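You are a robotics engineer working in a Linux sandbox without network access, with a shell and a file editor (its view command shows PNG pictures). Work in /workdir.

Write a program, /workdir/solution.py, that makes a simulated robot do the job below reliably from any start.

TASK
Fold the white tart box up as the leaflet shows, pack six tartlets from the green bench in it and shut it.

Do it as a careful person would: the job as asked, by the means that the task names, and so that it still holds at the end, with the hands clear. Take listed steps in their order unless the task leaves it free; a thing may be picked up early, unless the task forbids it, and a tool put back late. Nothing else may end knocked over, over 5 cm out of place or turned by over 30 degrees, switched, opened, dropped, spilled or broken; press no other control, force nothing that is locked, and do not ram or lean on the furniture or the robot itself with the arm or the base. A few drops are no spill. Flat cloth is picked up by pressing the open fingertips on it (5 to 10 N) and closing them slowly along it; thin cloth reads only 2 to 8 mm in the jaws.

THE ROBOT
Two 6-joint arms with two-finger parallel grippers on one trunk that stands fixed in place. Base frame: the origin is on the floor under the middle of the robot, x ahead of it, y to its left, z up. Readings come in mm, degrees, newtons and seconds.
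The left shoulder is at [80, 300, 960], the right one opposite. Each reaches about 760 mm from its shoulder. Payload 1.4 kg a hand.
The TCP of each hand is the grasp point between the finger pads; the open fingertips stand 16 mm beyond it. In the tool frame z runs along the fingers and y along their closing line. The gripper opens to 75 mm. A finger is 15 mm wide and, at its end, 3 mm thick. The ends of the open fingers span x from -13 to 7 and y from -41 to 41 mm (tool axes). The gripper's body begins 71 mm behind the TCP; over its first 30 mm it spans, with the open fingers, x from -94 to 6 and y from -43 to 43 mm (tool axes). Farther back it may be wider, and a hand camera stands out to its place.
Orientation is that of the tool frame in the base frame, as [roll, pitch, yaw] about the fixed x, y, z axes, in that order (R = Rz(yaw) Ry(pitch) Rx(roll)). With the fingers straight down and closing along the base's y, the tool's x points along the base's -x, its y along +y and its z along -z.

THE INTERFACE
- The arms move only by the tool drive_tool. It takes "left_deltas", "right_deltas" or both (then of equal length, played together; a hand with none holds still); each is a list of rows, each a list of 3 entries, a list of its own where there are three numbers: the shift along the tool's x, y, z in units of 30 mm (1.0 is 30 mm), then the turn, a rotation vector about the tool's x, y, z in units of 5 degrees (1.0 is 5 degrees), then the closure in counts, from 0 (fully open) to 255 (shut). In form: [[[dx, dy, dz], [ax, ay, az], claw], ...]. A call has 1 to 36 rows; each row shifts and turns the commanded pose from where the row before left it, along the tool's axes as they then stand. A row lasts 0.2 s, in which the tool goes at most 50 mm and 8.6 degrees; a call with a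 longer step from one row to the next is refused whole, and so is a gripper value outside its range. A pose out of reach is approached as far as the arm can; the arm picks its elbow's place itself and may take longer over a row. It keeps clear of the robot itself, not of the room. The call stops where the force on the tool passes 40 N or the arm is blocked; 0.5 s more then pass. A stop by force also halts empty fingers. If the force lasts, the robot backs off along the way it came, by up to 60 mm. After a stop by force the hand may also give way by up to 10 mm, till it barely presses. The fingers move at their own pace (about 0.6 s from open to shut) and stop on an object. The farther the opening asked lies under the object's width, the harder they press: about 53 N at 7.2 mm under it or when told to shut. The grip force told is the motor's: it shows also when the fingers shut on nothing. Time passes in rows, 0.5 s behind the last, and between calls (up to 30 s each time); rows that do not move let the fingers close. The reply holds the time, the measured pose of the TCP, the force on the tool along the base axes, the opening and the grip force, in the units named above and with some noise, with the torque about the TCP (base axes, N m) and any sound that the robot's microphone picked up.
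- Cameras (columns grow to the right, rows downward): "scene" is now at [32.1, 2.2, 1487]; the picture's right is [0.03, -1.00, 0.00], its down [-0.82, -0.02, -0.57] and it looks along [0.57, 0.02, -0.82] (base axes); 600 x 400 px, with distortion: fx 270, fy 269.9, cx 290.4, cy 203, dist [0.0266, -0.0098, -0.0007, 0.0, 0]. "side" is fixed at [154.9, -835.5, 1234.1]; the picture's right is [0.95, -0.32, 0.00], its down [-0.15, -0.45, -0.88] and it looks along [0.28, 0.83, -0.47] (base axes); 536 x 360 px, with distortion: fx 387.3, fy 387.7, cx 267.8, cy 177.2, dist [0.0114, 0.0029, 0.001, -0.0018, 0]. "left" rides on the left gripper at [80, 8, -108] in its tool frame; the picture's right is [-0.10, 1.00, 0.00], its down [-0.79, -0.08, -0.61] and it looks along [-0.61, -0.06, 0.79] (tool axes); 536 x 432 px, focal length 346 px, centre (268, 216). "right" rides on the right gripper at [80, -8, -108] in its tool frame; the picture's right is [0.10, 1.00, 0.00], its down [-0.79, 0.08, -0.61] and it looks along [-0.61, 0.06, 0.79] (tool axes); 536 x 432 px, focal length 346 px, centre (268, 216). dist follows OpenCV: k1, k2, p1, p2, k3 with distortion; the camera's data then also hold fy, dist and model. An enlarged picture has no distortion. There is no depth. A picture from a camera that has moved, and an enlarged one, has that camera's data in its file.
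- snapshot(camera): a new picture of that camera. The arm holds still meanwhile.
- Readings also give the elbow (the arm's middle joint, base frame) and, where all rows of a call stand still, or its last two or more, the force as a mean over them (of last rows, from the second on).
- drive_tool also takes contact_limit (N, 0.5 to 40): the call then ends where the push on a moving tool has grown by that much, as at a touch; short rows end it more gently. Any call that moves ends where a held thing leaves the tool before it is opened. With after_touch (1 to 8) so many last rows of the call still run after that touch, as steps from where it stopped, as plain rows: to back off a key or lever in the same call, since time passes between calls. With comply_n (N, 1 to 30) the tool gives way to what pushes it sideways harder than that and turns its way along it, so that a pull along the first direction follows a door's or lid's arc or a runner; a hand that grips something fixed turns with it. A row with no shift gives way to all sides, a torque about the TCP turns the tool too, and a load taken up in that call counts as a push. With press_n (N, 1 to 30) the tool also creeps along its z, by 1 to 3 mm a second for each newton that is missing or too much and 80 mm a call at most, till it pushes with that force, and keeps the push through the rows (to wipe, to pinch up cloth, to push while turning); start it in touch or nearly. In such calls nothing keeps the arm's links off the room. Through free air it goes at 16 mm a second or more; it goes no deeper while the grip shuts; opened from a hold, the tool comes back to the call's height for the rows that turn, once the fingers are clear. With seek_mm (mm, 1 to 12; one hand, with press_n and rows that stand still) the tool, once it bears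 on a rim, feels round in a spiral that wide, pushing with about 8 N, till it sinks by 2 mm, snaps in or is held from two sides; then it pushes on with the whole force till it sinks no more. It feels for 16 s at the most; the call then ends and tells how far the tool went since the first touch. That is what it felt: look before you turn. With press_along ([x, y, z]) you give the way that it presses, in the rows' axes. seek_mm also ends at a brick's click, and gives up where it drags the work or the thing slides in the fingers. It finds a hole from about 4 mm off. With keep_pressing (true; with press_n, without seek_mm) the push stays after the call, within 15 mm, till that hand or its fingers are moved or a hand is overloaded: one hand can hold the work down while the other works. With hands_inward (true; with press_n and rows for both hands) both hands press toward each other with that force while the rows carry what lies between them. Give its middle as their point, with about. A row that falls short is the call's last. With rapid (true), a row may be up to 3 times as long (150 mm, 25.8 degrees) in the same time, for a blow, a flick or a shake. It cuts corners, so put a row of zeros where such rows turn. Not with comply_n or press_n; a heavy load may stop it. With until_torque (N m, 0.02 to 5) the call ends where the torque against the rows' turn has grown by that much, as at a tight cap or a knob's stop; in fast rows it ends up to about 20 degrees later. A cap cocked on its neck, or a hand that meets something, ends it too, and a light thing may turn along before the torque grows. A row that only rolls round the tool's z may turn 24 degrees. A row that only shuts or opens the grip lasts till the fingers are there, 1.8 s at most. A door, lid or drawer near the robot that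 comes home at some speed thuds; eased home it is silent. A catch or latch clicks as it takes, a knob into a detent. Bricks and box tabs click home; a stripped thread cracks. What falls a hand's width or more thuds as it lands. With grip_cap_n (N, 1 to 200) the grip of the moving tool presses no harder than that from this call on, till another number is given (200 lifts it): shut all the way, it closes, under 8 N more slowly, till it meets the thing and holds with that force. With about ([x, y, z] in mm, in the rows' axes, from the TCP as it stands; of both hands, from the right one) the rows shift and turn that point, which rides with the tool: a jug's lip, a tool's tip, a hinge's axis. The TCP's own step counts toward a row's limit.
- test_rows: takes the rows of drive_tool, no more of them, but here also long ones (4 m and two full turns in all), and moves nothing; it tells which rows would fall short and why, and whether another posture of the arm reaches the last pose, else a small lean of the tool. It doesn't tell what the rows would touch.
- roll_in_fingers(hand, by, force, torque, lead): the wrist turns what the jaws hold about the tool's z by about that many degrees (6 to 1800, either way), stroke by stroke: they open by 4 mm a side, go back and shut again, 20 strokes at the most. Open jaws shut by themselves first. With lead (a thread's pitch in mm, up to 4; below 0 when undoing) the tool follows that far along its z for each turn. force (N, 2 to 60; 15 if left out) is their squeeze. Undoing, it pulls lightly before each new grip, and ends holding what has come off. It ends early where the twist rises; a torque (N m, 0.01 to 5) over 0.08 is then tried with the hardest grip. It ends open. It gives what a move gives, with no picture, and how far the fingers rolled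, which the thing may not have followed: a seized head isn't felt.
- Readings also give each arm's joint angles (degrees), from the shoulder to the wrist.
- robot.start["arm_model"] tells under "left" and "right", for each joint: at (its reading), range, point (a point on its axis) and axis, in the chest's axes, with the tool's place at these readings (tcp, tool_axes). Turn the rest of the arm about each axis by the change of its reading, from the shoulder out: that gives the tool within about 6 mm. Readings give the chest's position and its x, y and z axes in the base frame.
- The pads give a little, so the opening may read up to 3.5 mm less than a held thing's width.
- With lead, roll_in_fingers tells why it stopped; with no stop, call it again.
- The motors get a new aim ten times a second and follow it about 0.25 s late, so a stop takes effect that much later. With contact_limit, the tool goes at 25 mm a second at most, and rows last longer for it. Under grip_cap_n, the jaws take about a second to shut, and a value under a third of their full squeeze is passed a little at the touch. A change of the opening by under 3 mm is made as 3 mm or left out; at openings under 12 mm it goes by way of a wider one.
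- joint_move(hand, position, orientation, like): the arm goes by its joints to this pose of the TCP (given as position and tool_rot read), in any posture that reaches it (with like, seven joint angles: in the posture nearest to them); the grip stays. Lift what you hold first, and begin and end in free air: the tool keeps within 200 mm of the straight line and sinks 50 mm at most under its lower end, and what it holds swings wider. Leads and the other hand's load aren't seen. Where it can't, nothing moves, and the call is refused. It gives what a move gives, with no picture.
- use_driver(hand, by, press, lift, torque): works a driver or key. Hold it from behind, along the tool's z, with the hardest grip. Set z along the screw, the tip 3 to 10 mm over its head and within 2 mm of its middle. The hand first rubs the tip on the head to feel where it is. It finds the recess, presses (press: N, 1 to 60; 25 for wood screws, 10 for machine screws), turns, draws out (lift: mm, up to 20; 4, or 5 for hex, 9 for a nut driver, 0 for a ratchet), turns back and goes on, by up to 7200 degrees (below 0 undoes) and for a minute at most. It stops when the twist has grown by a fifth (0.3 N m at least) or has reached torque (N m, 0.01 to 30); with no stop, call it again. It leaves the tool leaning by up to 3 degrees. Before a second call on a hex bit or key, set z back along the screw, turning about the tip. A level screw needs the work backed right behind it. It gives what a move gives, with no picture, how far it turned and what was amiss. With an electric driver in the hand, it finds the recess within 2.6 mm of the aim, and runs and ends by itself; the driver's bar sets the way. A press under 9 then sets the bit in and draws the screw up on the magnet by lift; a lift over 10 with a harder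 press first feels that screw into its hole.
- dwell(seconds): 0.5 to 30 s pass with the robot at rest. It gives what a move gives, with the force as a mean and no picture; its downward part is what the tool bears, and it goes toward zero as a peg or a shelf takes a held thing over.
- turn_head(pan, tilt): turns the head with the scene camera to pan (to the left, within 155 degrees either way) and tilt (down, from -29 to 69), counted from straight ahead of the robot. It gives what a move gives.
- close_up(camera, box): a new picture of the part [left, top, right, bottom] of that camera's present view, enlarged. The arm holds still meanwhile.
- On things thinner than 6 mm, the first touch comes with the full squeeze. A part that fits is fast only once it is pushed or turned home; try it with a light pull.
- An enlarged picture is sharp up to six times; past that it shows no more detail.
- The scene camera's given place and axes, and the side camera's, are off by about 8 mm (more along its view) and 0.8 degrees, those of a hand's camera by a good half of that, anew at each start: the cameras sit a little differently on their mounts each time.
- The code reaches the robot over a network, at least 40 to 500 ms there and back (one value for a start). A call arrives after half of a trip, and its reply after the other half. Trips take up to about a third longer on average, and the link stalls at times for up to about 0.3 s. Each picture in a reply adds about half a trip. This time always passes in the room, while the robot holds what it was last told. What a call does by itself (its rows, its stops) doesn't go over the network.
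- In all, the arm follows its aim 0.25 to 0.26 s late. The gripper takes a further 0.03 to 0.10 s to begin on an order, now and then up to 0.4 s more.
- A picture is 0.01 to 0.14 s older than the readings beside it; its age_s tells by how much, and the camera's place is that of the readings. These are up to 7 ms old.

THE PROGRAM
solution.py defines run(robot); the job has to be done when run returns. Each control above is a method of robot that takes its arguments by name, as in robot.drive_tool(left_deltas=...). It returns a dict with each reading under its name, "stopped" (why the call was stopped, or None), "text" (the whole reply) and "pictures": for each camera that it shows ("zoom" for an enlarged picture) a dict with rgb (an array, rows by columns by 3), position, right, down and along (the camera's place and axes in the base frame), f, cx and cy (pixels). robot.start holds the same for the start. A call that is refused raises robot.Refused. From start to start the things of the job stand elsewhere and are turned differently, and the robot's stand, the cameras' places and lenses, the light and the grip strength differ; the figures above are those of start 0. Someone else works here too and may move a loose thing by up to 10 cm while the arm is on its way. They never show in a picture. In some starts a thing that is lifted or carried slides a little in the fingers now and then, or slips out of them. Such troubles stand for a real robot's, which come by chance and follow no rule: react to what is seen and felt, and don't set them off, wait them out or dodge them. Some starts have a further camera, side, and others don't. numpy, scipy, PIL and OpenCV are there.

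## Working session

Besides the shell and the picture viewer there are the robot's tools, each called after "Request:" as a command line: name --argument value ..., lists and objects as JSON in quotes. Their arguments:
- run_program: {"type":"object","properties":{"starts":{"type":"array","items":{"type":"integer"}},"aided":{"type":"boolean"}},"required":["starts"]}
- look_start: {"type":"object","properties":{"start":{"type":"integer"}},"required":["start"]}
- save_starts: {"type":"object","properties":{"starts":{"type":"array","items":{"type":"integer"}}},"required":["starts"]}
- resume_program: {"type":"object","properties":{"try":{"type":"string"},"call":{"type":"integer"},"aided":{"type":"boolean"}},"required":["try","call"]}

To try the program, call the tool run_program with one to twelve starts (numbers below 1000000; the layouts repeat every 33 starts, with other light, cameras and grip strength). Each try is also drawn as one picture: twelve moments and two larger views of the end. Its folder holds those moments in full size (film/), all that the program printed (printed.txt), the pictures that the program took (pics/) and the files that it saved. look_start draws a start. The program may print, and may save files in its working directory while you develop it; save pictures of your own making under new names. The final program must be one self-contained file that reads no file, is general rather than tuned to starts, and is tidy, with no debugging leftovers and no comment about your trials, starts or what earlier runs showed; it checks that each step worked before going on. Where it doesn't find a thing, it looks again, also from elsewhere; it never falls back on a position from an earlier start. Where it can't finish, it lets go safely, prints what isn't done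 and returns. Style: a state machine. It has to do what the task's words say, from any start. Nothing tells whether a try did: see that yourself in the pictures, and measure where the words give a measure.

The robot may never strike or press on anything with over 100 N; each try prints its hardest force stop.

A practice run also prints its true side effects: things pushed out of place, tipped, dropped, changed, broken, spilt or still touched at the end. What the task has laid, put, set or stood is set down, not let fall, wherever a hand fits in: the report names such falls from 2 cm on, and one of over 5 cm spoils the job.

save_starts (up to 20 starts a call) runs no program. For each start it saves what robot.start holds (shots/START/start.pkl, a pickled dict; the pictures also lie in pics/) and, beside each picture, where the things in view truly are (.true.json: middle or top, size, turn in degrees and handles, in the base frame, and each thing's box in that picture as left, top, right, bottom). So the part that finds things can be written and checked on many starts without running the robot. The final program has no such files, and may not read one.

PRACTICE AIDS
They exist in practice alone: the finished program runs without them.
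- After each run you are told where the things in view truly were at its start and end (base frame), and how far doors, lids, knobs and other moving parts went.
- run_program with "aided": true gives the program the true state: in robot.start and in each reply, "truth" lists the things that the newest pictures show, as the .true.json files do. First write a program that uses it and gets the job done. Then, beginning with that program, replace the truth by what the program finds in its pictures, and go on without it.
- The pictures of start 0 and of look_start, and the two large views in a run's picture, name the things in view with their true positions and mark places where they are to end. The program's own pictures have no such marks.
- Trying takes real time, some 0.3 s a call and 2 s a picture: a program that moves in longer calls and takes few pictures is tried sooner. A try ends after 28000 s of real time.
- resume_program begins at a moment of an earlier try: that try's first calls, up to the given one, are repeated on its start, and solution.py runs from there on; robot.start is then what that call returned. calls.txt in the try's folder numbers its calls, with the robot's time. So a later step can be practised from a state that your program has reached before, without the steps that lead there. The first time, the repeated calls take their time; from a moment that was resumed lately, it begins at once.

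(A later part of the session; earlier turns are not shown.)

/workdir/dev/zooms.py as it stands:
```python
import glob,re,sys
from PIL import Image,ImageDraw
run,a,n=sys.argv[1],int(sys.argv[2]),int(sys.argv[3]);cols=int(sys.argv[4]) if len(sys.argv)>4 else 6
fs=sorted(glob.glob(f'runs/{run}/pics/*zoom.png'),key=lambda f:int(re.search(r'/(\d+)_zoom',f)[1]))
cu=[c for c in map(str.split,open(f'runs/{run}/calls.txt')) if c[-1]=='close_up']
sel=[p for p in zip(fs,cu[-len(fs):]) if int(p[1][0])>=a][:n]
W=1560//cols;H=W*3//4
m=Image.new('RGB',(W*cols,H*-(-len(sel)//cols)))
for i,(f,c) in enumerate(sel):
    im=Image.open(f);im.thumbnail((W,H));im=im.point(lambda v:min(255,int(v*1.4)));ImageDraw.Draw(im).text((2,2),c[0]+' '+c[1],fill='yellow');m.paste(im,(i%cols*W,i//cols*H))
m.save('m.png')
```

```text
truly, at the start (base frame, mm): white tart box middle [497.0, -205.0, 751.0], turned 143.0 degrees; tartlet middle [515.0, 36.0, 760.0], turned -2.0 degrees; white tart box inside top [496.0, -206.0, 753.0], turned 143.0 degrees; tartlet middle [602.0, 52.0, 760.0], turned 53.0 degrees; tartlet middle [538.0, 147.0, 760.0], turned 54.0 degrees; tartlet middle [641.0, 152.0, 760.0], turned 98.0 degrees; tartlet middle [435.0, 43.0, 760.0], turned -88.0 degrees; tartlet middle [426.0, 135.0, 760.0], turned -14.0 degrees; white tart box right back ear middle [333.0, -210.0, 751.0], turned to 0.0 degrees (shut 90.0, open 0.0); white tart box right side middle [395.0, -127.0, 751.0], turned to 0.0 degrees (shut 90.0, open 0.0); white tart box right lid wing middle [280.0, -298.0, 751.0], turned to 0.0 degrees (shut 90.0, open 0.0); white tart box back wall middle [435.0, -288.0, 751.0], turned to -0.0 degrees (shut 90.0, open 0.0); white tart box lid middle [376.0, -366.0, 751.0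], turned to -0.0 degrees (shut 90.0, open 0.0); white tart box right front ear middle [458.0, -43.0, 751.0], turned to -0.0 degrees (shut 90.0, open 0.0); white tart box front wall middle [560.0, -121.0, 751.0], turned to -0.0 degrees (shut 90.0, open 0.0); white tart box wall top middle [576.0, -99.0, 751.0], turned to -0.0 degrees (shut 90.0, open 0.0)
truly, at the end (base frame, mm): white tart box middle [439.0, -134.0, 751.0], turned 176.0 degrees; tartlet middle [379.0, -157.0, 763.0], turned -89.0 degrees; white tart box inside top [439.0, -135.0, 753.0], turned 176.0 degrees; tartlet middle [496.0, -170.0, 763.0], turned -135.0 degrees; tartlet middle [383.0, -100.0, 763.0], turned -91.0 degrees; tartlet middle [498.0, -111.0, 763.0], turned -101.0 degrees; tartlet middle [442.0, -104.0, 763.0], turned 75.0 degrees; tartlet middle [438.0, -166.0, 763.0], turned 29.0 degrees; blue cooling block middle [375.0, 745.0, 785.0], turned 0.0 degrees; white tart box right back ear middle [357.0, -204.0, 776.0], turned to 89.4 degrees (shut 90.0, open 0.0); white tart box back wall middle [433.0, -214.0, 776.0], turned to 87.4 degrees (shut 90.0, open 0.0); white tart box right lid wing middle [340.0, -131.0, 782.0], turned to 91.5 degrees (shut 90.0, open 0.0); white tart box right side middle [335.0, -127.0, 776.0], turned to 90.2 degrees (shut 90.0, open 0.0); white tart box left back ear middle [510.0, -215.0, 776.0], turned to 89.4 degrees (shut 90.0, open 0.0); white carrier base middle [170.0, 850.0, 805.0], turned 0.0 degrees; white tart box lid middle [438.0, -141.0, 801.0], turned to 92.4 degrees (shut 90.0, open 0.0)
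truly, parts that move: white tart box right back ear turns from 90 (shut) to 0 (open) degrees: 0 at the start, -0.5 to 155 on the way, 89.4 at the end; white tart box right side turns from 90 (shut) to 0 (open) degrees: 0 at the start, 0 to 133.7 on the way, 90.2 at the end; white tart box right lid wing turns from 90 (shut) to 0 (open) degrees: 0 at the start, -0.2 to 154.7 on the way, 91.5 at the end; white tart box back wall turns from 90 (shut) to 0 (open) degrees: -0 at the start, -0.9 to 90.6 on the way, 87.4 at the end; white tart box lid turns from 90 (shut) to 0 (open) degrees: -0 at the start, -2.2 to 92.4 on the way, 92.4 at the end; white tart box right front ear turns from 90 (shut) to 0 (open) degrees: -0 at the start, -0.4 to 149.6 on the way, 89.6 at the end; white tart box front wall turns from 90 (shut) to 0 (open) degrees: -0 at the start, -3.2 to 90.6 on the way, 89.5 at the end; white tart box wall top turns from 90 (shut) to 0 (open) degrees: -0 at the start, -0.2 to 87.1 on the way, 81.8 at the end
The box is folded, packed and shut.

start 258: the program ran to its end; ended at 1787 s after 1136 calls; force stops 0; side effects: none; picture: runs/125_start258/film.png
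truly, at the start (base frame, mm): white tart box middle [389.0, -289.0, 751.0], turned 174.0 degrees; tartlet middle [262.0, -80.0, 760.0], turned -16.0 degrees; white tart box inside top [389.0, -290.0, 753.0], turned 174.0 degrees; tartlet middle [492.0, 100.0, 760.0], turned 107.0 degrees; tartlet middle [500.0, -24.0, 760.0], turned 52.0 degrees; tartlet middle [289.0, 5.0, 760.0], turned -19.0 degrees; tartlet middle [379.0, 62.0, 760.0], turned 17.0 degrees; tartlet middle [385.0, -50.0, 760.0], turned -109.0 degrees; white tart box front wall middle [399.0, -185.0, 751.0], turned to -0.0 degrees (shut 90.0, open 0.0); white tart box wall top middle [402.0, -158.0, 751.0], turned to -0.0 degrees (shut 90.0, open 0.0); white tart box right side middle [261.0, -276.0, 751.0], turned to 0.0 degrees (shut 90.0, open 0.0); white tart box right front ear middle [272.0, -171.0, 751.0], turned to -0.0 degrees (shut 90.0, open 0.0); white tart box inner wall middle [405.0, -130.0, 751.0], turned to -0.0 degrees (shut 90.0, open 0.0); white tart box back wall middle [379.0, -392.0, 751.0], turned to -0.0 degrees (shut 90.0, open 0.0); white tart box left side middle [517.0, -301.0, 751.0], turned to 0.0 degrees (shut 90.0, open 0.0); white tart box right back ear middle [251.0, -378.0, 751.0], turned to 0.0 degrees (shut 90.0, open 0.0)
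truly, at the end (base frame, mm): white tart box middle [393.0, -129.0, 751.0], turned 174.0 degrees; tartlet middle [339.0, -99.0, 763.0], turned -70.0 degrees; white tart box inside top [392.0, -131.0, 753.0], turned 174.0 degrees; tartlet middle [399.0, -100.0, 763.0], turned 119.0 degrees; tartlet middle [391.0, -163.0, 763.0], turned 59.0 degrees; tartlet middle [448.0, -168.0, 763.0], turned 75.0 degrees; tartlet middle [452.0, -114.0, 763.0], turned 43.0 degrees; tartlet middle [333.0, -157.0, 763.0], turned 24.0 degrees; blue cooling block middle [225.0, 695.0, 785.0], turned 0.0 degrees; white tart box right back ear middle [308.0, -196.0, 776.0], turned to 89.4 degrees (shut 90.0, open 0.0); white tart box back wall middle [384.0, -209.0, 776.0], turned to 87.6 degrees (shut 90.0, open 0.0); white tart box left back ear middle [460.0, -213.0, 776.0], turned to 89.5 degrees (shut 90.0, open 0.0); apple ring middle [373.0, -805.0, 760.0], turned -90.0 degrees; white tart box right lid wing middle [294.0, -122.0, 781.0], turned to 91.7 degrees (shut 90.0, open 0.0); white tart box lid middle [392.0, -136.0, 800.0], turned to 92.6 degrees (shut 90.0, open 0.0); white tart box right side middle [289.0, -117.0, 776.0], turned to 89.2 degrees (shut 90.0, open 0.0)
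truly, parts that move: white tart box front wall turns from 90 (shut) to 0 (open) degrees: -0 at the start, -0.7 to 90.7 on the way, 89.5 at the end; white tart box wall top turns from 90 (shut) to 0 (open) degrees: -0 at the start, -0.1 to 83.2 on the way, 78.4 at the end; white tart box right side turns from 90 (shut) to 0 (open) degrees: 0 at the start, 0 to 136.6 on the way, 89.2 at the end; white tart box right front ear turns from 90 (shut) to 0 (open) degrees: -0 at the start, -3 to 150.2 on the way, 89.6 at the end; white tart box inner wall turns from 90 (shut) to 0 (open) degrees: -0 at the start, -0 to 126.6 on the way, 100.6 at the end; white tart box back wall turns from 90 (shut) to 0 (open) degrees: -0 at the start, -0.5 to 90.6 on the way, 87.6 at the end; white tart box left side turns from 90 (shut) to 0 (open) degrees: 0 at the start, 0 to 148.4 on the way, 90 at the end; white tart box right back ear turns from 90 (shut) to 0 (open) degrees: 0 at the start, -3.1 to 154.6 on the way, 89.4 at the end
Setback in packing the six tartlets: there is no tartlet between the jaws
Setback in packing the six tartlets: the jaws feel no tartlet
The box is folded, packed and shut.

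start 261: the program ran to its end; ended at 1563 s after 992 calls; force stops 0; side effects: none; picture: runs/125_start261/film.png
truly, at the start (base frame, mm): white tart box middle [376.0, -245.0, 751.0], turned 177.0 degrees; tartlet middle [514.0, 121.0, 760.0], turned 86.0 degrees; white tart box inside top [376.0, -247.0, 753.0], turned 177.0 degrees; tartlet middle [385.0, 75.0, 760.0], turned 31.0 degrees; tartlet middle [513.0, 22.0, 760.0], turned 62.0 degrees; tartlet middle [392.0, 0.0, 760.0], turned 0.0 degrees; tartlet middle [293.0, -2.0, 760.0], turned -114.0 degrees; tartlet middle [274.0, 101.0, 760.0], turned -40.0 degrees; white tart box front wall middle [381.0, -142.0, 751.0], turned to -0.0 degrees (shut 90.0, open 0.0); white tart box wall top middle [382.0, -114.0, 751.0], turned to -0.0 degrees (shut 90.0, open 0.0); white tart box right side middle [248.0, -239.0, 751.0], turned to 0.0 degrees (shut 90.0, open 0.0); white tart box right front ear middle [253.0, -134.0, 751.0], turned to -0.0 degrees (shut 90.0, open 0.0); white tart box inner wall middle [384.0, -86.0, 751.0], turned to -0.0 degrees (shut 90.0, open 0.0); white tart box back wall middle [371.0, -349.0, 751.0], turned to -0.0 degrees (shut 90.0, open 0.0); white tart box left side middle [505.0, -251.0, 751.0], turned to 0.0 degrees (shut 90.0, open 0.0); white tart box right back ear middle [243.0, -342.0, 751.0], turned to 0.0 degrees (shut 90.0, open 0.0)
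truly, at the end (base frame, mm): white tart box middle [411.0, -138.0, 751.0], turned 176.0 degrees; tartlet middle [473.0, -109.0, 763.0], turned 96.0 degrees; white tart box inside top [411.0, -140.0, 753.0], turned 176.0 degrees; tartlet middle [411.0, -113.0, 763.0], turned 54.0 degrees; tartlet middle [406.0, -169.0, 763.0], turned -145.0 degrees; tartlet middle [467.0, -173.0, 763.0], turned 26.0 degrees; tartlet middle [355.0, -106.0, 763.0], turned -112.0 degrees; tartlet middle [350.0, -165.0, 763.0], turned 12.0 degrees; blue cooling block middle [225.0, 695.0, 785.0], turned 0.0 degrees; white tart box right back ear middle [329.0, -208.0, 776.0], turned to 89.4 degrees (shut 90.0, open 0.0); white tart box back wall middle [405.0, -218.0, 776.0], turned to 87.5 degrees (shut 90.0, open 0.0); white tart box left back ear middle [481.0, -220.0, 775.0], turned to 89.5 degrees (shut 90.0, open 0.0); apple ring middle [373.0, -805.0, 760.0], turned -90.0 degrees; white tart box right lid wing middle [312.0, -135.0, 779.0], turned to 91.7 degrees (shut 90.0, open 0.0); white tart box right side middle [307.0, -130.0, 776.0], turned to 89.7 degrees (shut 90.0, open 0.0); white tart box lid middle [410.0, -145.0, 798.0], turned to 94.2 degrees (shut 90.0, open 0.0)
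truly, parts that move: white tart box front wall turns from 90 (shut) to 0 (open) degrees: -0 at the start, -2.3 to 90.7 on the way, 89.6 at the end; white tart box wall top turns from 90 (shut) to 0 (open) degrees: -0 at the start, -0.5 to 81.9 on the way, 76.4 at the end; white tart box right side turns from 90 (shut) to 0 (open) degrees: 0 at the start, 0 to 142.1 on the way, 89.7 at the end; white tart box right front ear turns from 90 (shut) to 0 (open) degrees: -0 at the start, -12.7 to 149.7 on the way, 89.6 at the end; white tart box inner wall turns from 90 (shut) to 0 (open) degrees: -0 at the start, -0 to 126.8 on the way, 102.6 at the end; white tart box back wall turns from 90 (shut) to 0 (open) degrees: -0 at the start, -0.7 to 90.6 on the way, 87.5 at the end; white tart box left side turns from 90 (shut) to 0 (open) degrees: 0 at the start, 0 to 142.9 on the way, 91 at the end; white tart box right back ear turns from 90 (shut) to 0 (open) degrees: 0 at the start, -13 to 154.4 on the way, 89.4 at the end
Setback in folding the near side: a row fell short
Setback in packing the six tartlets: there is no tartlet between the jaws
The box is folded, packed and shut.
```

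```bash
cd /workdir && grep -vE "test_rows" runs/125_start235/calls.txt | sed -n '80,330p' | awk '{printf "%s:%d:%s ", $1,$2,substr($4,1,2)}' | cut -c1-2300; python3 dev/zooms.py 125_start235 110 24 6; sed -n '1,20p;56,160p' src/g_fold.py
```

```text
106:171:cl 107:171:cl 108:172:cl 109:173:cl 111:178:dr 112:178:cl 113:180:dr 114:182:dr 115:183:dr 116:185:dr 117:186:dr 118:187:dr 120:191:dr 122:198:dr 124:202:dr 125:204:dr 126:207:dr 128:211:dr 129:212:cl 130:213:cl 132:218:dr 133:219:cl 134:220:dr 135:222:dr 136:224:dr 137:225:dr 139:228:dr 141:236:dr 143:239:dr 144:242:dr 145:244:dr 147:248:dr 148:249:cl 149:250:cl 151:255:dr 152:255:cl 153:257:dr 154:259:dr 155:260:dr 156:261:dr 158:264:dr 160:268:dr 162:272:dr 163:274:dr 164:276:dr 166:281:dr 167:281:cl 168:282:cl 170:289:dr 171:289:cl 172:291:dr 173:292:dr 174:294:dr 175:296:dr 176:300:dr 177:306:dr 178:309:dr 179:322:dw 180:325:dr 181:327:dr 182:329:dr 184:334:dr 185:334:cl 186:336:cl 188:340:dr 189:341:cl 190:342:dr 191:344:dr 192:345:dr 193:347:dr 194:351:dr 195:354:dr 196:357:dr 197:370:dw 198:373:dr 199:375:dr 200:376:dr 202:380:dr 203:380:cl 204:382:cl 206:386:dr 207:387:cl 208:389:dr 209:390:dr 210:392:dr 211:393:dr 212:394:dr 213:396:dr 215:399:dr 217:406:dr 219:411:dr 220:413:dr 221:416:dr 223:420:dr 224:421:cl 225:422:cl 227:426:dr 228:427:cl 229:429:dr 230:430:dr 231:432:dr 232:433:dr 234:436:dr 236:444:dr 238:448:dr 239:451:dr 240:454:dr 242:458:dr 243:458:cl 244:459:cl 246:464:dr 247:464:cl 248:466:dr 249:468:dr 250:469:dr 251:471:dr 252:475:dr 253:478:dr 254:481:dr 255:494:dw 256:499:dr 257:500:dr 258:502:dr 259:505:dr 261:509:dr 262:510:cl 263:511:cl 265:517:dr 266:517:cl 267:519:dr 268:521:dr 269:522:dr 270:524:dr 271:526:dr 272:530:dr 273:532:dr 274:533:dr 276:536:dr 277:537:cl 278:538:cl 280:543:dr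 281:543:cl 282:545:dr 283:547:dr 284:548:dr 285:550:dr 286:552:dr 287:556:dr 288:558:dr 289:559:dr 291:562:dr 292:563:cl 293:564:cl 295:572:dr 296:572:cl 297:574:dr 298:576:dr 299:577:dr 301:580:dr 302:580:cl 303:581:cl 304:582:cl 305:584:cl 306:585:cl 307:589:cl 308:590:cl 309:591:cl 310:592:cl 311:593:cl 312:594:cl 313:600:cl 314:603:dr 315:604:dr 317:610:dr 318:611:cl 319:611:cl 320:613:cl 321:614:cl 322:615:cl 323:621:cl 324:622:cl 325:623:cl 326:624:cl 327:626:cl 328:627:cl 329:632:cl 330:633:cl 331:634:cl 332:635:cl 333:637:cl 334:638:cl 335:645:cl 336:646:cl 337:647:cl 338:648:cl 339:650:cl 340:651:cl 341:657:cl 342:658:cl 343:659:cl 344:660:cl 345:662:cl 346:663:cl 347:668:cl 348:669:cl 349:670:cl 350:671:cl 351:673:cl 352:674:cl 3
# ------------------------------------------------------------------ folding

SIDES = ('near side', 'far side')
WINGS = ('far wing', 'near wing')
LOCKED = {'front wall': 90, 'wall top': 83, 'inner wall': 97, 'near side': 89.5, 'far side': 89.5, 'near front ear': 90, 'far front ear': 90}
# Places for the box: farther from the robot than the bench asks for, y, and turn.
WORK_PLACES = [(0, -215, 180), (0, -215, 191), (0, -200, 172), (0, -235, 198), (0, -250, 174), (0, -175, 170), (-15, -250, 198), (15, -215, 191)]
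PACKING_PLACES = [(0, -140, 176), (0, -140, 190), (0, -150, 165), (25, -140, 176), (-25, -140, 176), (0, -110, 182), (0, -175, 176)]
INNER_WALL = ('inner wall', (-25, 0, 25), 46, 5)
# The way of the leading fingertip that rolls the front wall over: inward of the crease, height, tilt, opening.
RAISE = [(-135, 40, 52, 0), (-124, 9, 52, 0), (-71, 9, 52, 0), (-65, 24, 52, 0), (-54, 42, 53, 10), (-39, 56, 54, 22), (-23, 64, 55, 30),
         (-6, 68, 55, 34), (12, 67, 52, 38)]
RAISE_AGAIN = [(-60, 85, 50, 56), (-45, 75, 50, 56), (-30, 68, 50, 56), (10, 69, 50, 56), (17, 69, 50, 56), (26, 70, 48, 54)]
ROLL = [(24, 62, 44, 46), (33, 50, 28, 47), (35, 40, 12, 46), (32, 30, 0, 42)]
SQUEEZE = [(28, 31, 0, 32), (22, 31, 0, 25), (16, 30, 0, 18), (10, 30, 0, 10)]


class Folding(Hands):
    """The leaflet's steps. Card springs back, so each crease is taken well past where it is to stand, and held there."""

            log('  feel', z, high)
            if high > 4.5:
                arm.mount = shift(z=1.5 - high) @ arm.mount

    def prise(self, name, spots, span, inset):
        """Lifts a panel that lies on the bench: the jaws take it from its crease to its edge, and the hand tips inward."""
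        arm, crease, angle = self.right, self.box.crease(name), self.box.angles[name]
        choice, level, tilt, extent, width = self.plan_prise(name, spots, span, inset)
        forces = np.multiply((21, 14) if angle < 15 else (13, 10), max(1 - .15 * self.mishaps, .55))
        log('prise', name, angle, choice, tilt)
        T, height = crease @ astride(level, -inset, width, *choice), span * sin(angle)
        self.approach(arm, T @ shift(z=-height - 40), T @ shift(z=-height - 12), width)
        self.expect(self.box.bent({name: max(angle + 12, 20)}), name)
        self.move(arm, shift(z=5) @ T, rest=0)
        if name in SIDES and angle < 3:
            self.feel_bench(arm, T)
        T = shift(z=-3) @ T
        self.move(arm, [T, (T, None, -forces[0] * UP)], step=5)
        self.move(arm, T, width=0, rest=5, grip_cap_n=15)
        if angle < 10 and arm.opening > extent + inset:
            self.show(arm, 'stalled')
            self.move(arm, T, width=extent + inset - 4, push=-forces[0] / 3 * UP, rest=3, grip_cap_n=15, yielding=True)
            self.move(arm, [(T, None, -forces[0] * UP), (T, 0)], rest=3, grip_cap_n=15, yielding=True)
        held = arm.opening
        self.show(arm, 'held')
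        if held > extent - 11:
            inner = -inset + (width - held) / 2
            self.move(arm, [(shift(z=-3) @ crease @ astride(k, inner, held, *choice), 0, -np.interp(k, [20, 45], forces) * UP)
                            for k in np.r_[np.arange(level + 4, tilt, 4), tilt]], rest=0, twist=9, grip_cap_n=15, yielding=True)
        self.show(arm, 'tilted')
        self.move(arm, [(shift(z=6) @ arm.aim, None, (0, 0, 0)), (shift(z=10) @ arm.aim, min(arm.opening + 16, OPEN))],
                  width=min(arm.opening + 4, OPEN), grip_cap_n=200, yielding=True)
        self.move(arm, T @ shift(z=-55), twist=8, rest=0)

    def plan_pinch(self, name, place):
        """How to close the jaws on a side that stands a little open, and how far it can be folded with the box at place."""
        arm, crease, angle, span = self.right, self.box.crease(name), self.box.angles[name], WIDTHS[name]
        moved, other, plans = self.box.moved(place).crease(name), self.other(arm), []
        for ahead in 0, 12, 24, 34, 44, 52, 58:
            start = angle + ahead
            if angle < 15 or start > max(95, angle):
                continue
            lowest = max(5 * cos(ahead) / sin(angle), (4 + (span * sin(ahead) + 11) * cos(start)) / sin(start))
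            for choice in [(a, lean, flip) for a in (0, -40, 40) for lean in (0, -15, 15, -30, 30) for flip in (1, -1)]:
                overlap = min(span * cos(ahead) - lowest - .12 * abs(choice[1]), 26)
                if overlap < 13:
                    continue
                closing = [jaws_at_edge(crease, span, start, skew, overlap, choice) for skew in np.linspace(ahead, 0, 8)]
                entry = closing[0][0]
                room = arm.leeway([entry, entry @ shift(z=-45), closing[-1]], closing[0][1] + 19, other)
                if room <= 3:
                    continue
                top = next((a for a in range(80, 155, 5) if arm.room(moved @ along_panel(a, span - overlap, *choice), 3, other) <= 3), 155) - 5
                if top >= 120:
                    value = top + min(room, 10) + .5 * min(overlap, 20) - .2 * ahead - .15 * abs(choice[1]) - .03 * abs(choice[0])
                    plans.append((value, (start, top, closing, (span - overlap, *choice))))
        return max(plans, key=lambda plan: plan[0])[1] if plans else None

    def raise_side(self, name):
        """Prises a side up till the jaws can pinch it; pinched, it takes the box to its work place and is folded."""
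        arm, place = self.right, self.work_places()[0]
        plan = self.plan_pinch(name, place)
        if plan is None:
            return self.prise(name, (0, -40, 40), WIDTHS[name], 6)
        start, top, closing, grip = plan
        log('fold', name, start, top, np.round(grip))
        here, there, upright = self.box.crease(name), self.box.moved(place).crease(name), max(start, 80)

        def arc(crease, first, last, count):
            return [crease @ along_panel(a, *grip) for a in np.linspace(first, last, count)]

        poses, widths = zip(*closing)
        self.approach(arm, poses[0] @ shift(z=-45), poses[0] @ shift(z=-30), widths[0] + 19)
        self.expect(self.box.bent({name: sprung(upright)}), name)
        self.move(arm, poses[0], step=6)
        self.move(arm, [(poses[0], widths[0] + 8)] + list(zip(poses[:1] + poses, widths + (0,))), rest=3, yielding=True)
        self.check_pinch(arm, name)
        self.expect(self.box.moved(place).bent({name: sprung(top) + 3}), *hanging_on(name))
        self.move(arm, arc(here, start, upright, 6) + arc(there, upright, upright, 1), step=14, twist=5)
        self.move(arm, arc(there, upright, top, 10), twist=8)
        self.take(self.robot.dwell(seconds=12))
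        self.show(arm, 'top')
        self.move(arm, arc(there, top, 83, 9), twist=8)
        self.let_go(arm, 30, -50 * arm.aim[:3, 2])

    def ear_pose(self, name, angle, side_angle, flip, lean):
        crease = self.box.bent({PANELS[name][0]: side_angle}).crease(name)
        upward = np.sign(crease[2, 1])
        return crease @ along_panel(angle, 41, upward * 29, (90 + lean) * upward, flip)

    def ear_entry(self, name, ahead, side, *grip):
        """The pose in which the open jaws come down on an ear as it stands."""
        angle, halfway = self.box.angles[name], (self.box.angles[PANELS[name][0]] + side) / 2
        return pose(self.ear_pose(name, angle + ahead / 3, halfway, *grip)[:3, 3], self.ear_pose(name, angle + ahead, side, *grip)[:3, :3])

    def plan_ear(self, name, target, sides):
        """How to pinch an ear from above and turn it to target, and the poses that this takes."""
        arm, angle = self.right, self.box.angles[name]

        def poses(choice):
            ahead, *grip = choice
            return [self.ear_pose(name, a, *grip) for a in np.linspace(angle + ahead, target, 9)] + [
                self.ear_pose(name, 85, *grip) @ shift(z=-40), self.ear_entry(name, *choice) @ shift(z=-42)]

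        def score(choice):
```

View /workdir/m.png

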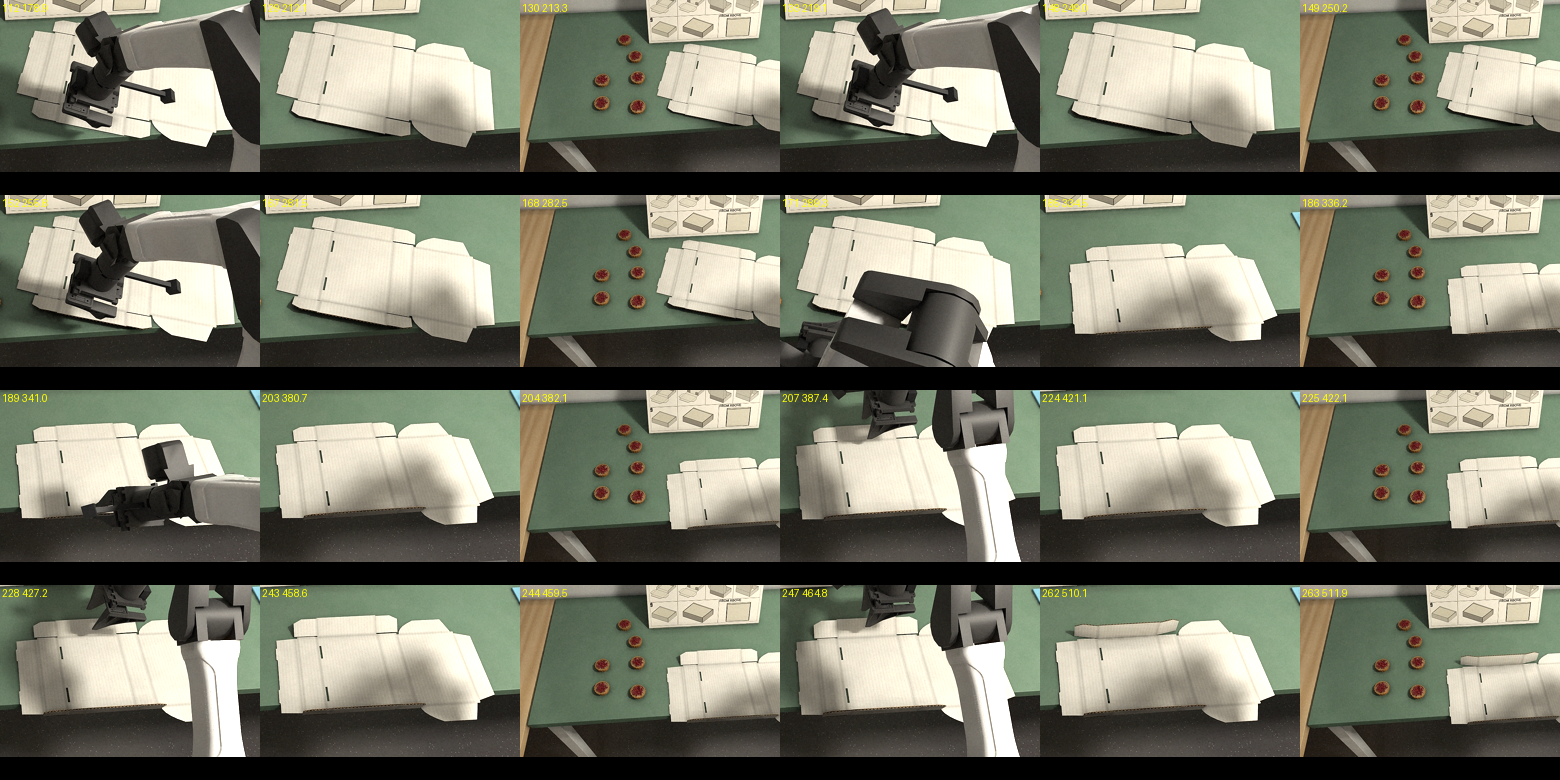

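```bash
cd /workdir; cmp solution.py dev/final_125.py && echo same; wc -l solution.py; ls -d tries/125* 2>/dev/null | head -20; ls
```

```text
same
2301 solution.py
__pycache__
dev
m.png
m2.png
pics
runs
shots
solution.py
src
src_090
src_095
src_096
src_099
src_109
src_112
src_115
src_123
src_hold
src_old
start0
```

```bash
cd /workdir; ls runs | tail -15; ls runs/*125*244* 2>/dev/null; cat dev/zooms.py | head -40
```

```text
123_start230
123_start231
124_start215
125_start232
125_start235
125_start238
125_start241
125_start244
125_start247
125_start248
125_start250
125_start253
125_start256
125_start258
125_start261
calls.txt
film
film.png
pics
printed.txt
solution.py
import glob,re,sys
from PIL import Image,ImageDraw
run,a,n=sys.argv[1],int(sys.argv[2]),int(sys.argv[3]);cols=int(sys.argv[4]) if len(sys.argv)>4 else 6
fs=sorted(glob.glob(f'runs/{run}/pics/*zoom.png'),key=lambda f:int(re.search(r'/(\d+)_zoom',f)[1]))
cu=[c for c in map(str.split,open(f'runs/{run}/calls.txt')) if c[-1]=='close_up']
sel=[p for p in zip(fs,cu[-len(fs):]) if int(p[1][0])>=a][:n]
W=1560//cols;H=W*3//4
m=Image.new('RGB',(W*cols,H*-(-len(sel)//cols)))
for i,(f,c) in enumerate(sel):
    im=Image.open(f);im.thumbnail((W,H));im=im.point(lambda v:min(255,int(v*1.4)));ImageDraw.Draw(im).text((2,2),c[0]+' '+c[1],fill='yellow');m.paste(im,(i%cols*W,i//cols*H))
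m.save('m.png')
```

```bash
cd /workdir; python3 dev/zooms.py 125_start235 265 12 4; cat runs/125_start235/printed.txt | tail -30; echo ------; cat runs/125_start244/printed.txt | tail -40; sed -n 285,306p runs/125_start235/calls.txt | cut -c1-200
```

```text
Setback in folding the far side: there is no clear way for the hand
Setback in folding the far front ear: the box cannot be made out
Setback in folding the far front ear: the box cannot be made out
Setback in folding the far front ear: the box cannot be made out
Setback in folding the far front ear: the box cannot be made out
Setback in folding the far front ear: the box cannot be made out
Setback in folding the far front ear: the box cannot be made out
Setback in folding the far front ear: the box cannot be made out
Setback in folding the far front ear: the box cannot be made out
Not done: folding the far front ear; folding the near front ear; folding the inner wall; locking the front wall; folding the far back ear; folding the near back ear; folding the back wall; folding the wings; folding the flap; packing the six tartlets; shutting the box
------
The box is folded, packed and shut.
285 550.7 s drive_tool
286 552.9 s drive_tool
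287 556.3 s drive_tool
288 558.3 s drive_tool
289 559.6 s drive_tool
290 560.1 s test_rows
291 562.8 s drive_tool
292 563.2 s close_up
293 564.1 s close_up
294 566.8 s test_rows
295 572.3 s drive_tool
296 572.7 s close_up
297 574.6 s drive_tool
298 576.1 s drive_tool
299 577.8 s drive_tool
300 578.1 s test_rows
301 580.5 s drive_tool
302 580.9 s close_up
303 581.7 s close_up
304 582.7 s close_up
305 584.2 s close_up
306 585.2 s close_up
```

View /workdir/m.png

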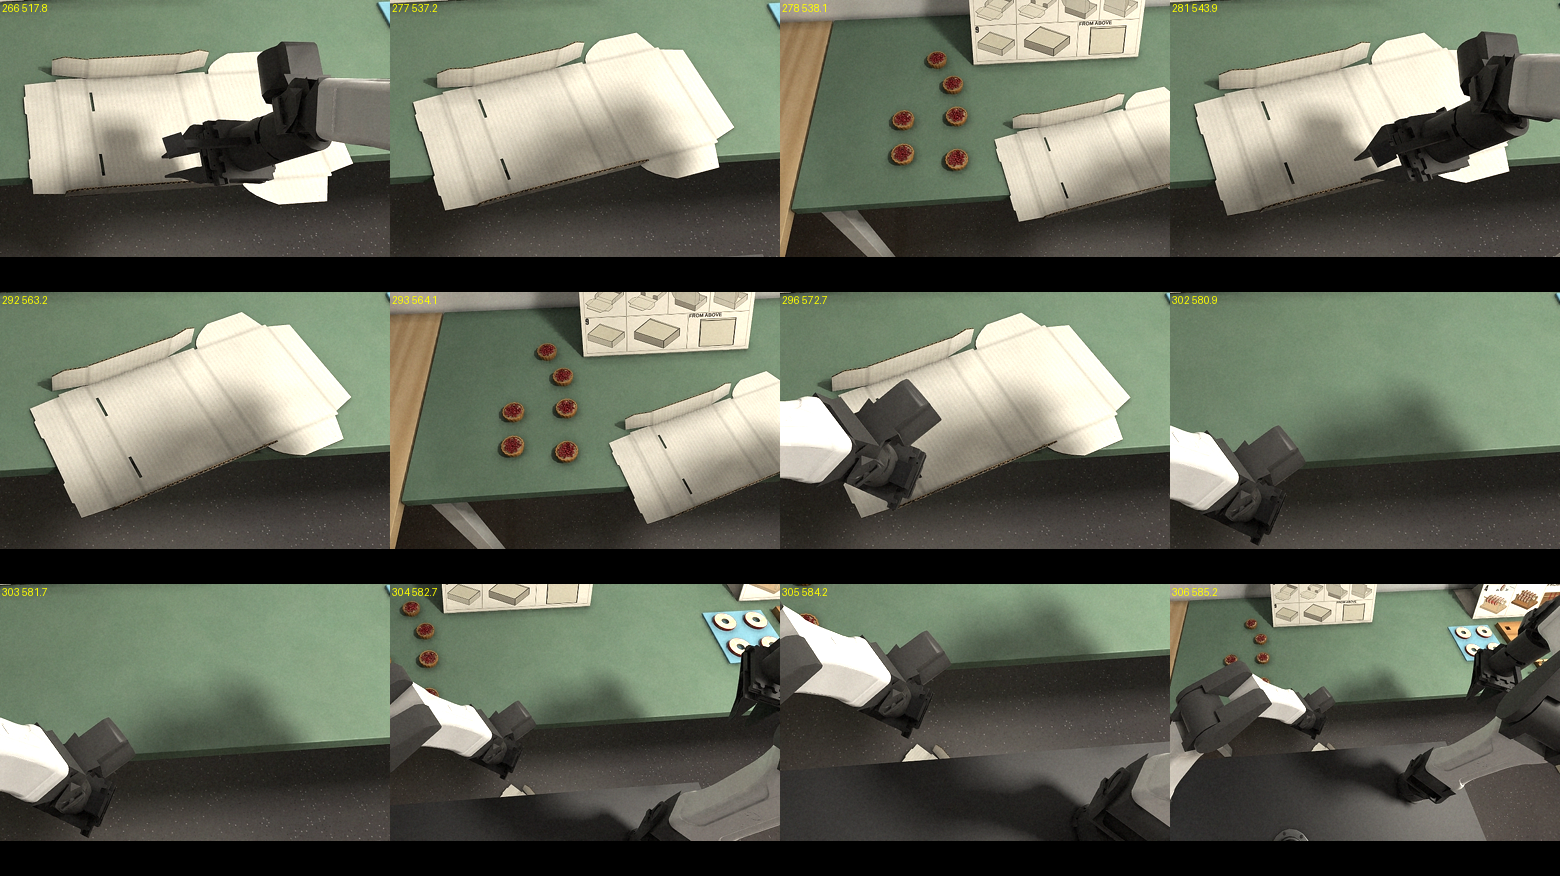

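View /workdir/runs/125_start244/film.png

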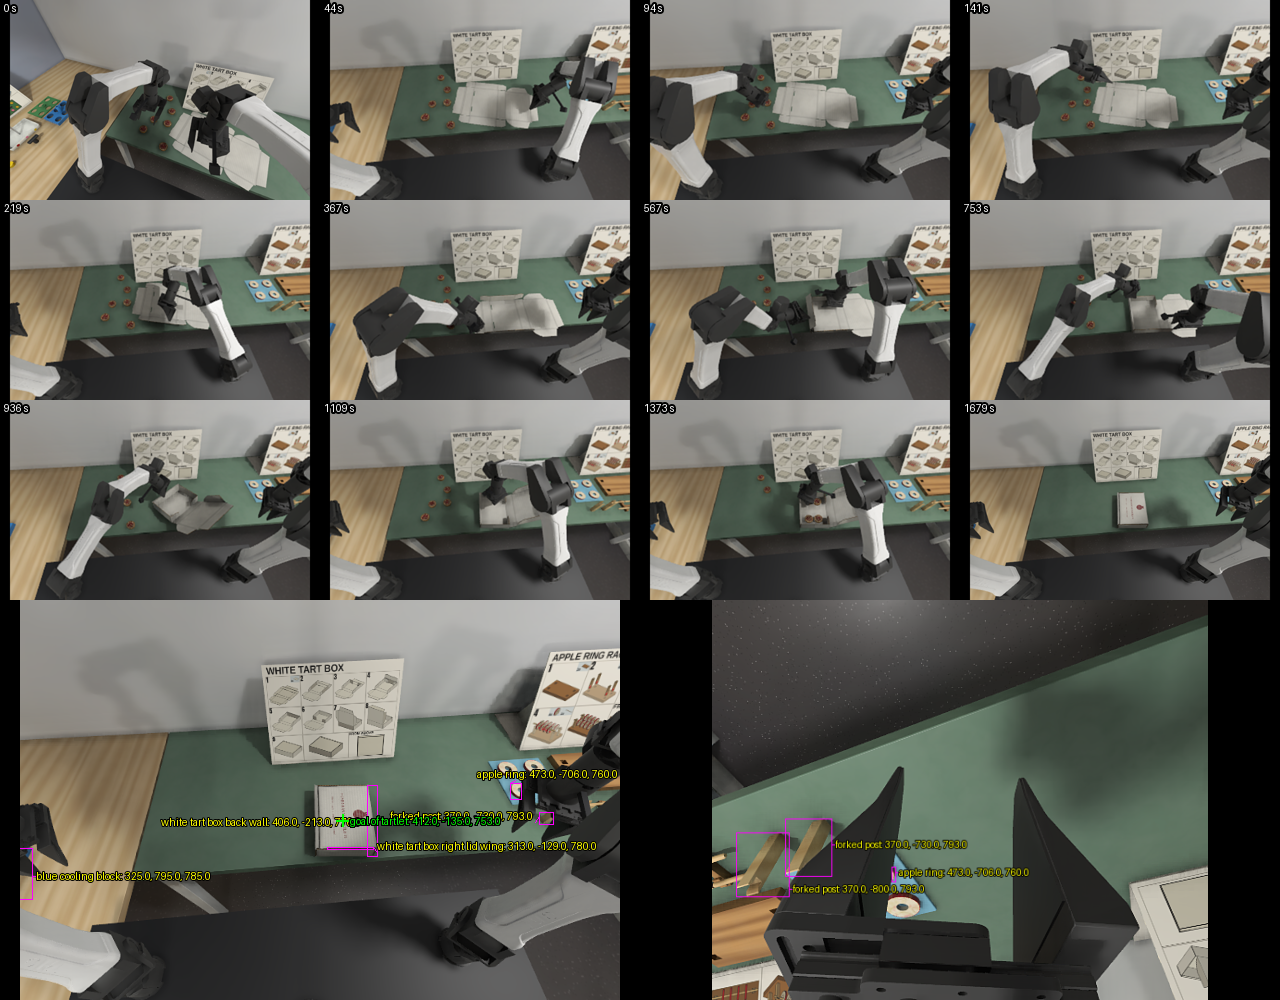

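```bash
cd /workdir; python3 -m py_compile solution.py && echo compiles; cmp solution.py runs/125_start261/solution.py && echo "same as last run"; grep -n -E "open\(|pickle|truth|imwrite|\.save\(|np\.load|TODO|DEBUG" solution.py | head; grep -n "^import\|^from" solution.py
```

```text
compiles
same as last run
1:import re
2:from collections import namedtuple
3:from contextlib import suppress
4:from copy import copy
5:from functools import partial
6:from itertools import islice
8:import cv2
9:import numpy as np
10:from scipy.ndimage import maximum_filter1d, median_filter, minimum_filter1d
11:from scipy.optimize import least_squares
12:from scipy.spatial import cKDTree
13:from scipy.spatial.distance import cdist
14:from scipy.spatial.transform import Rotation
```

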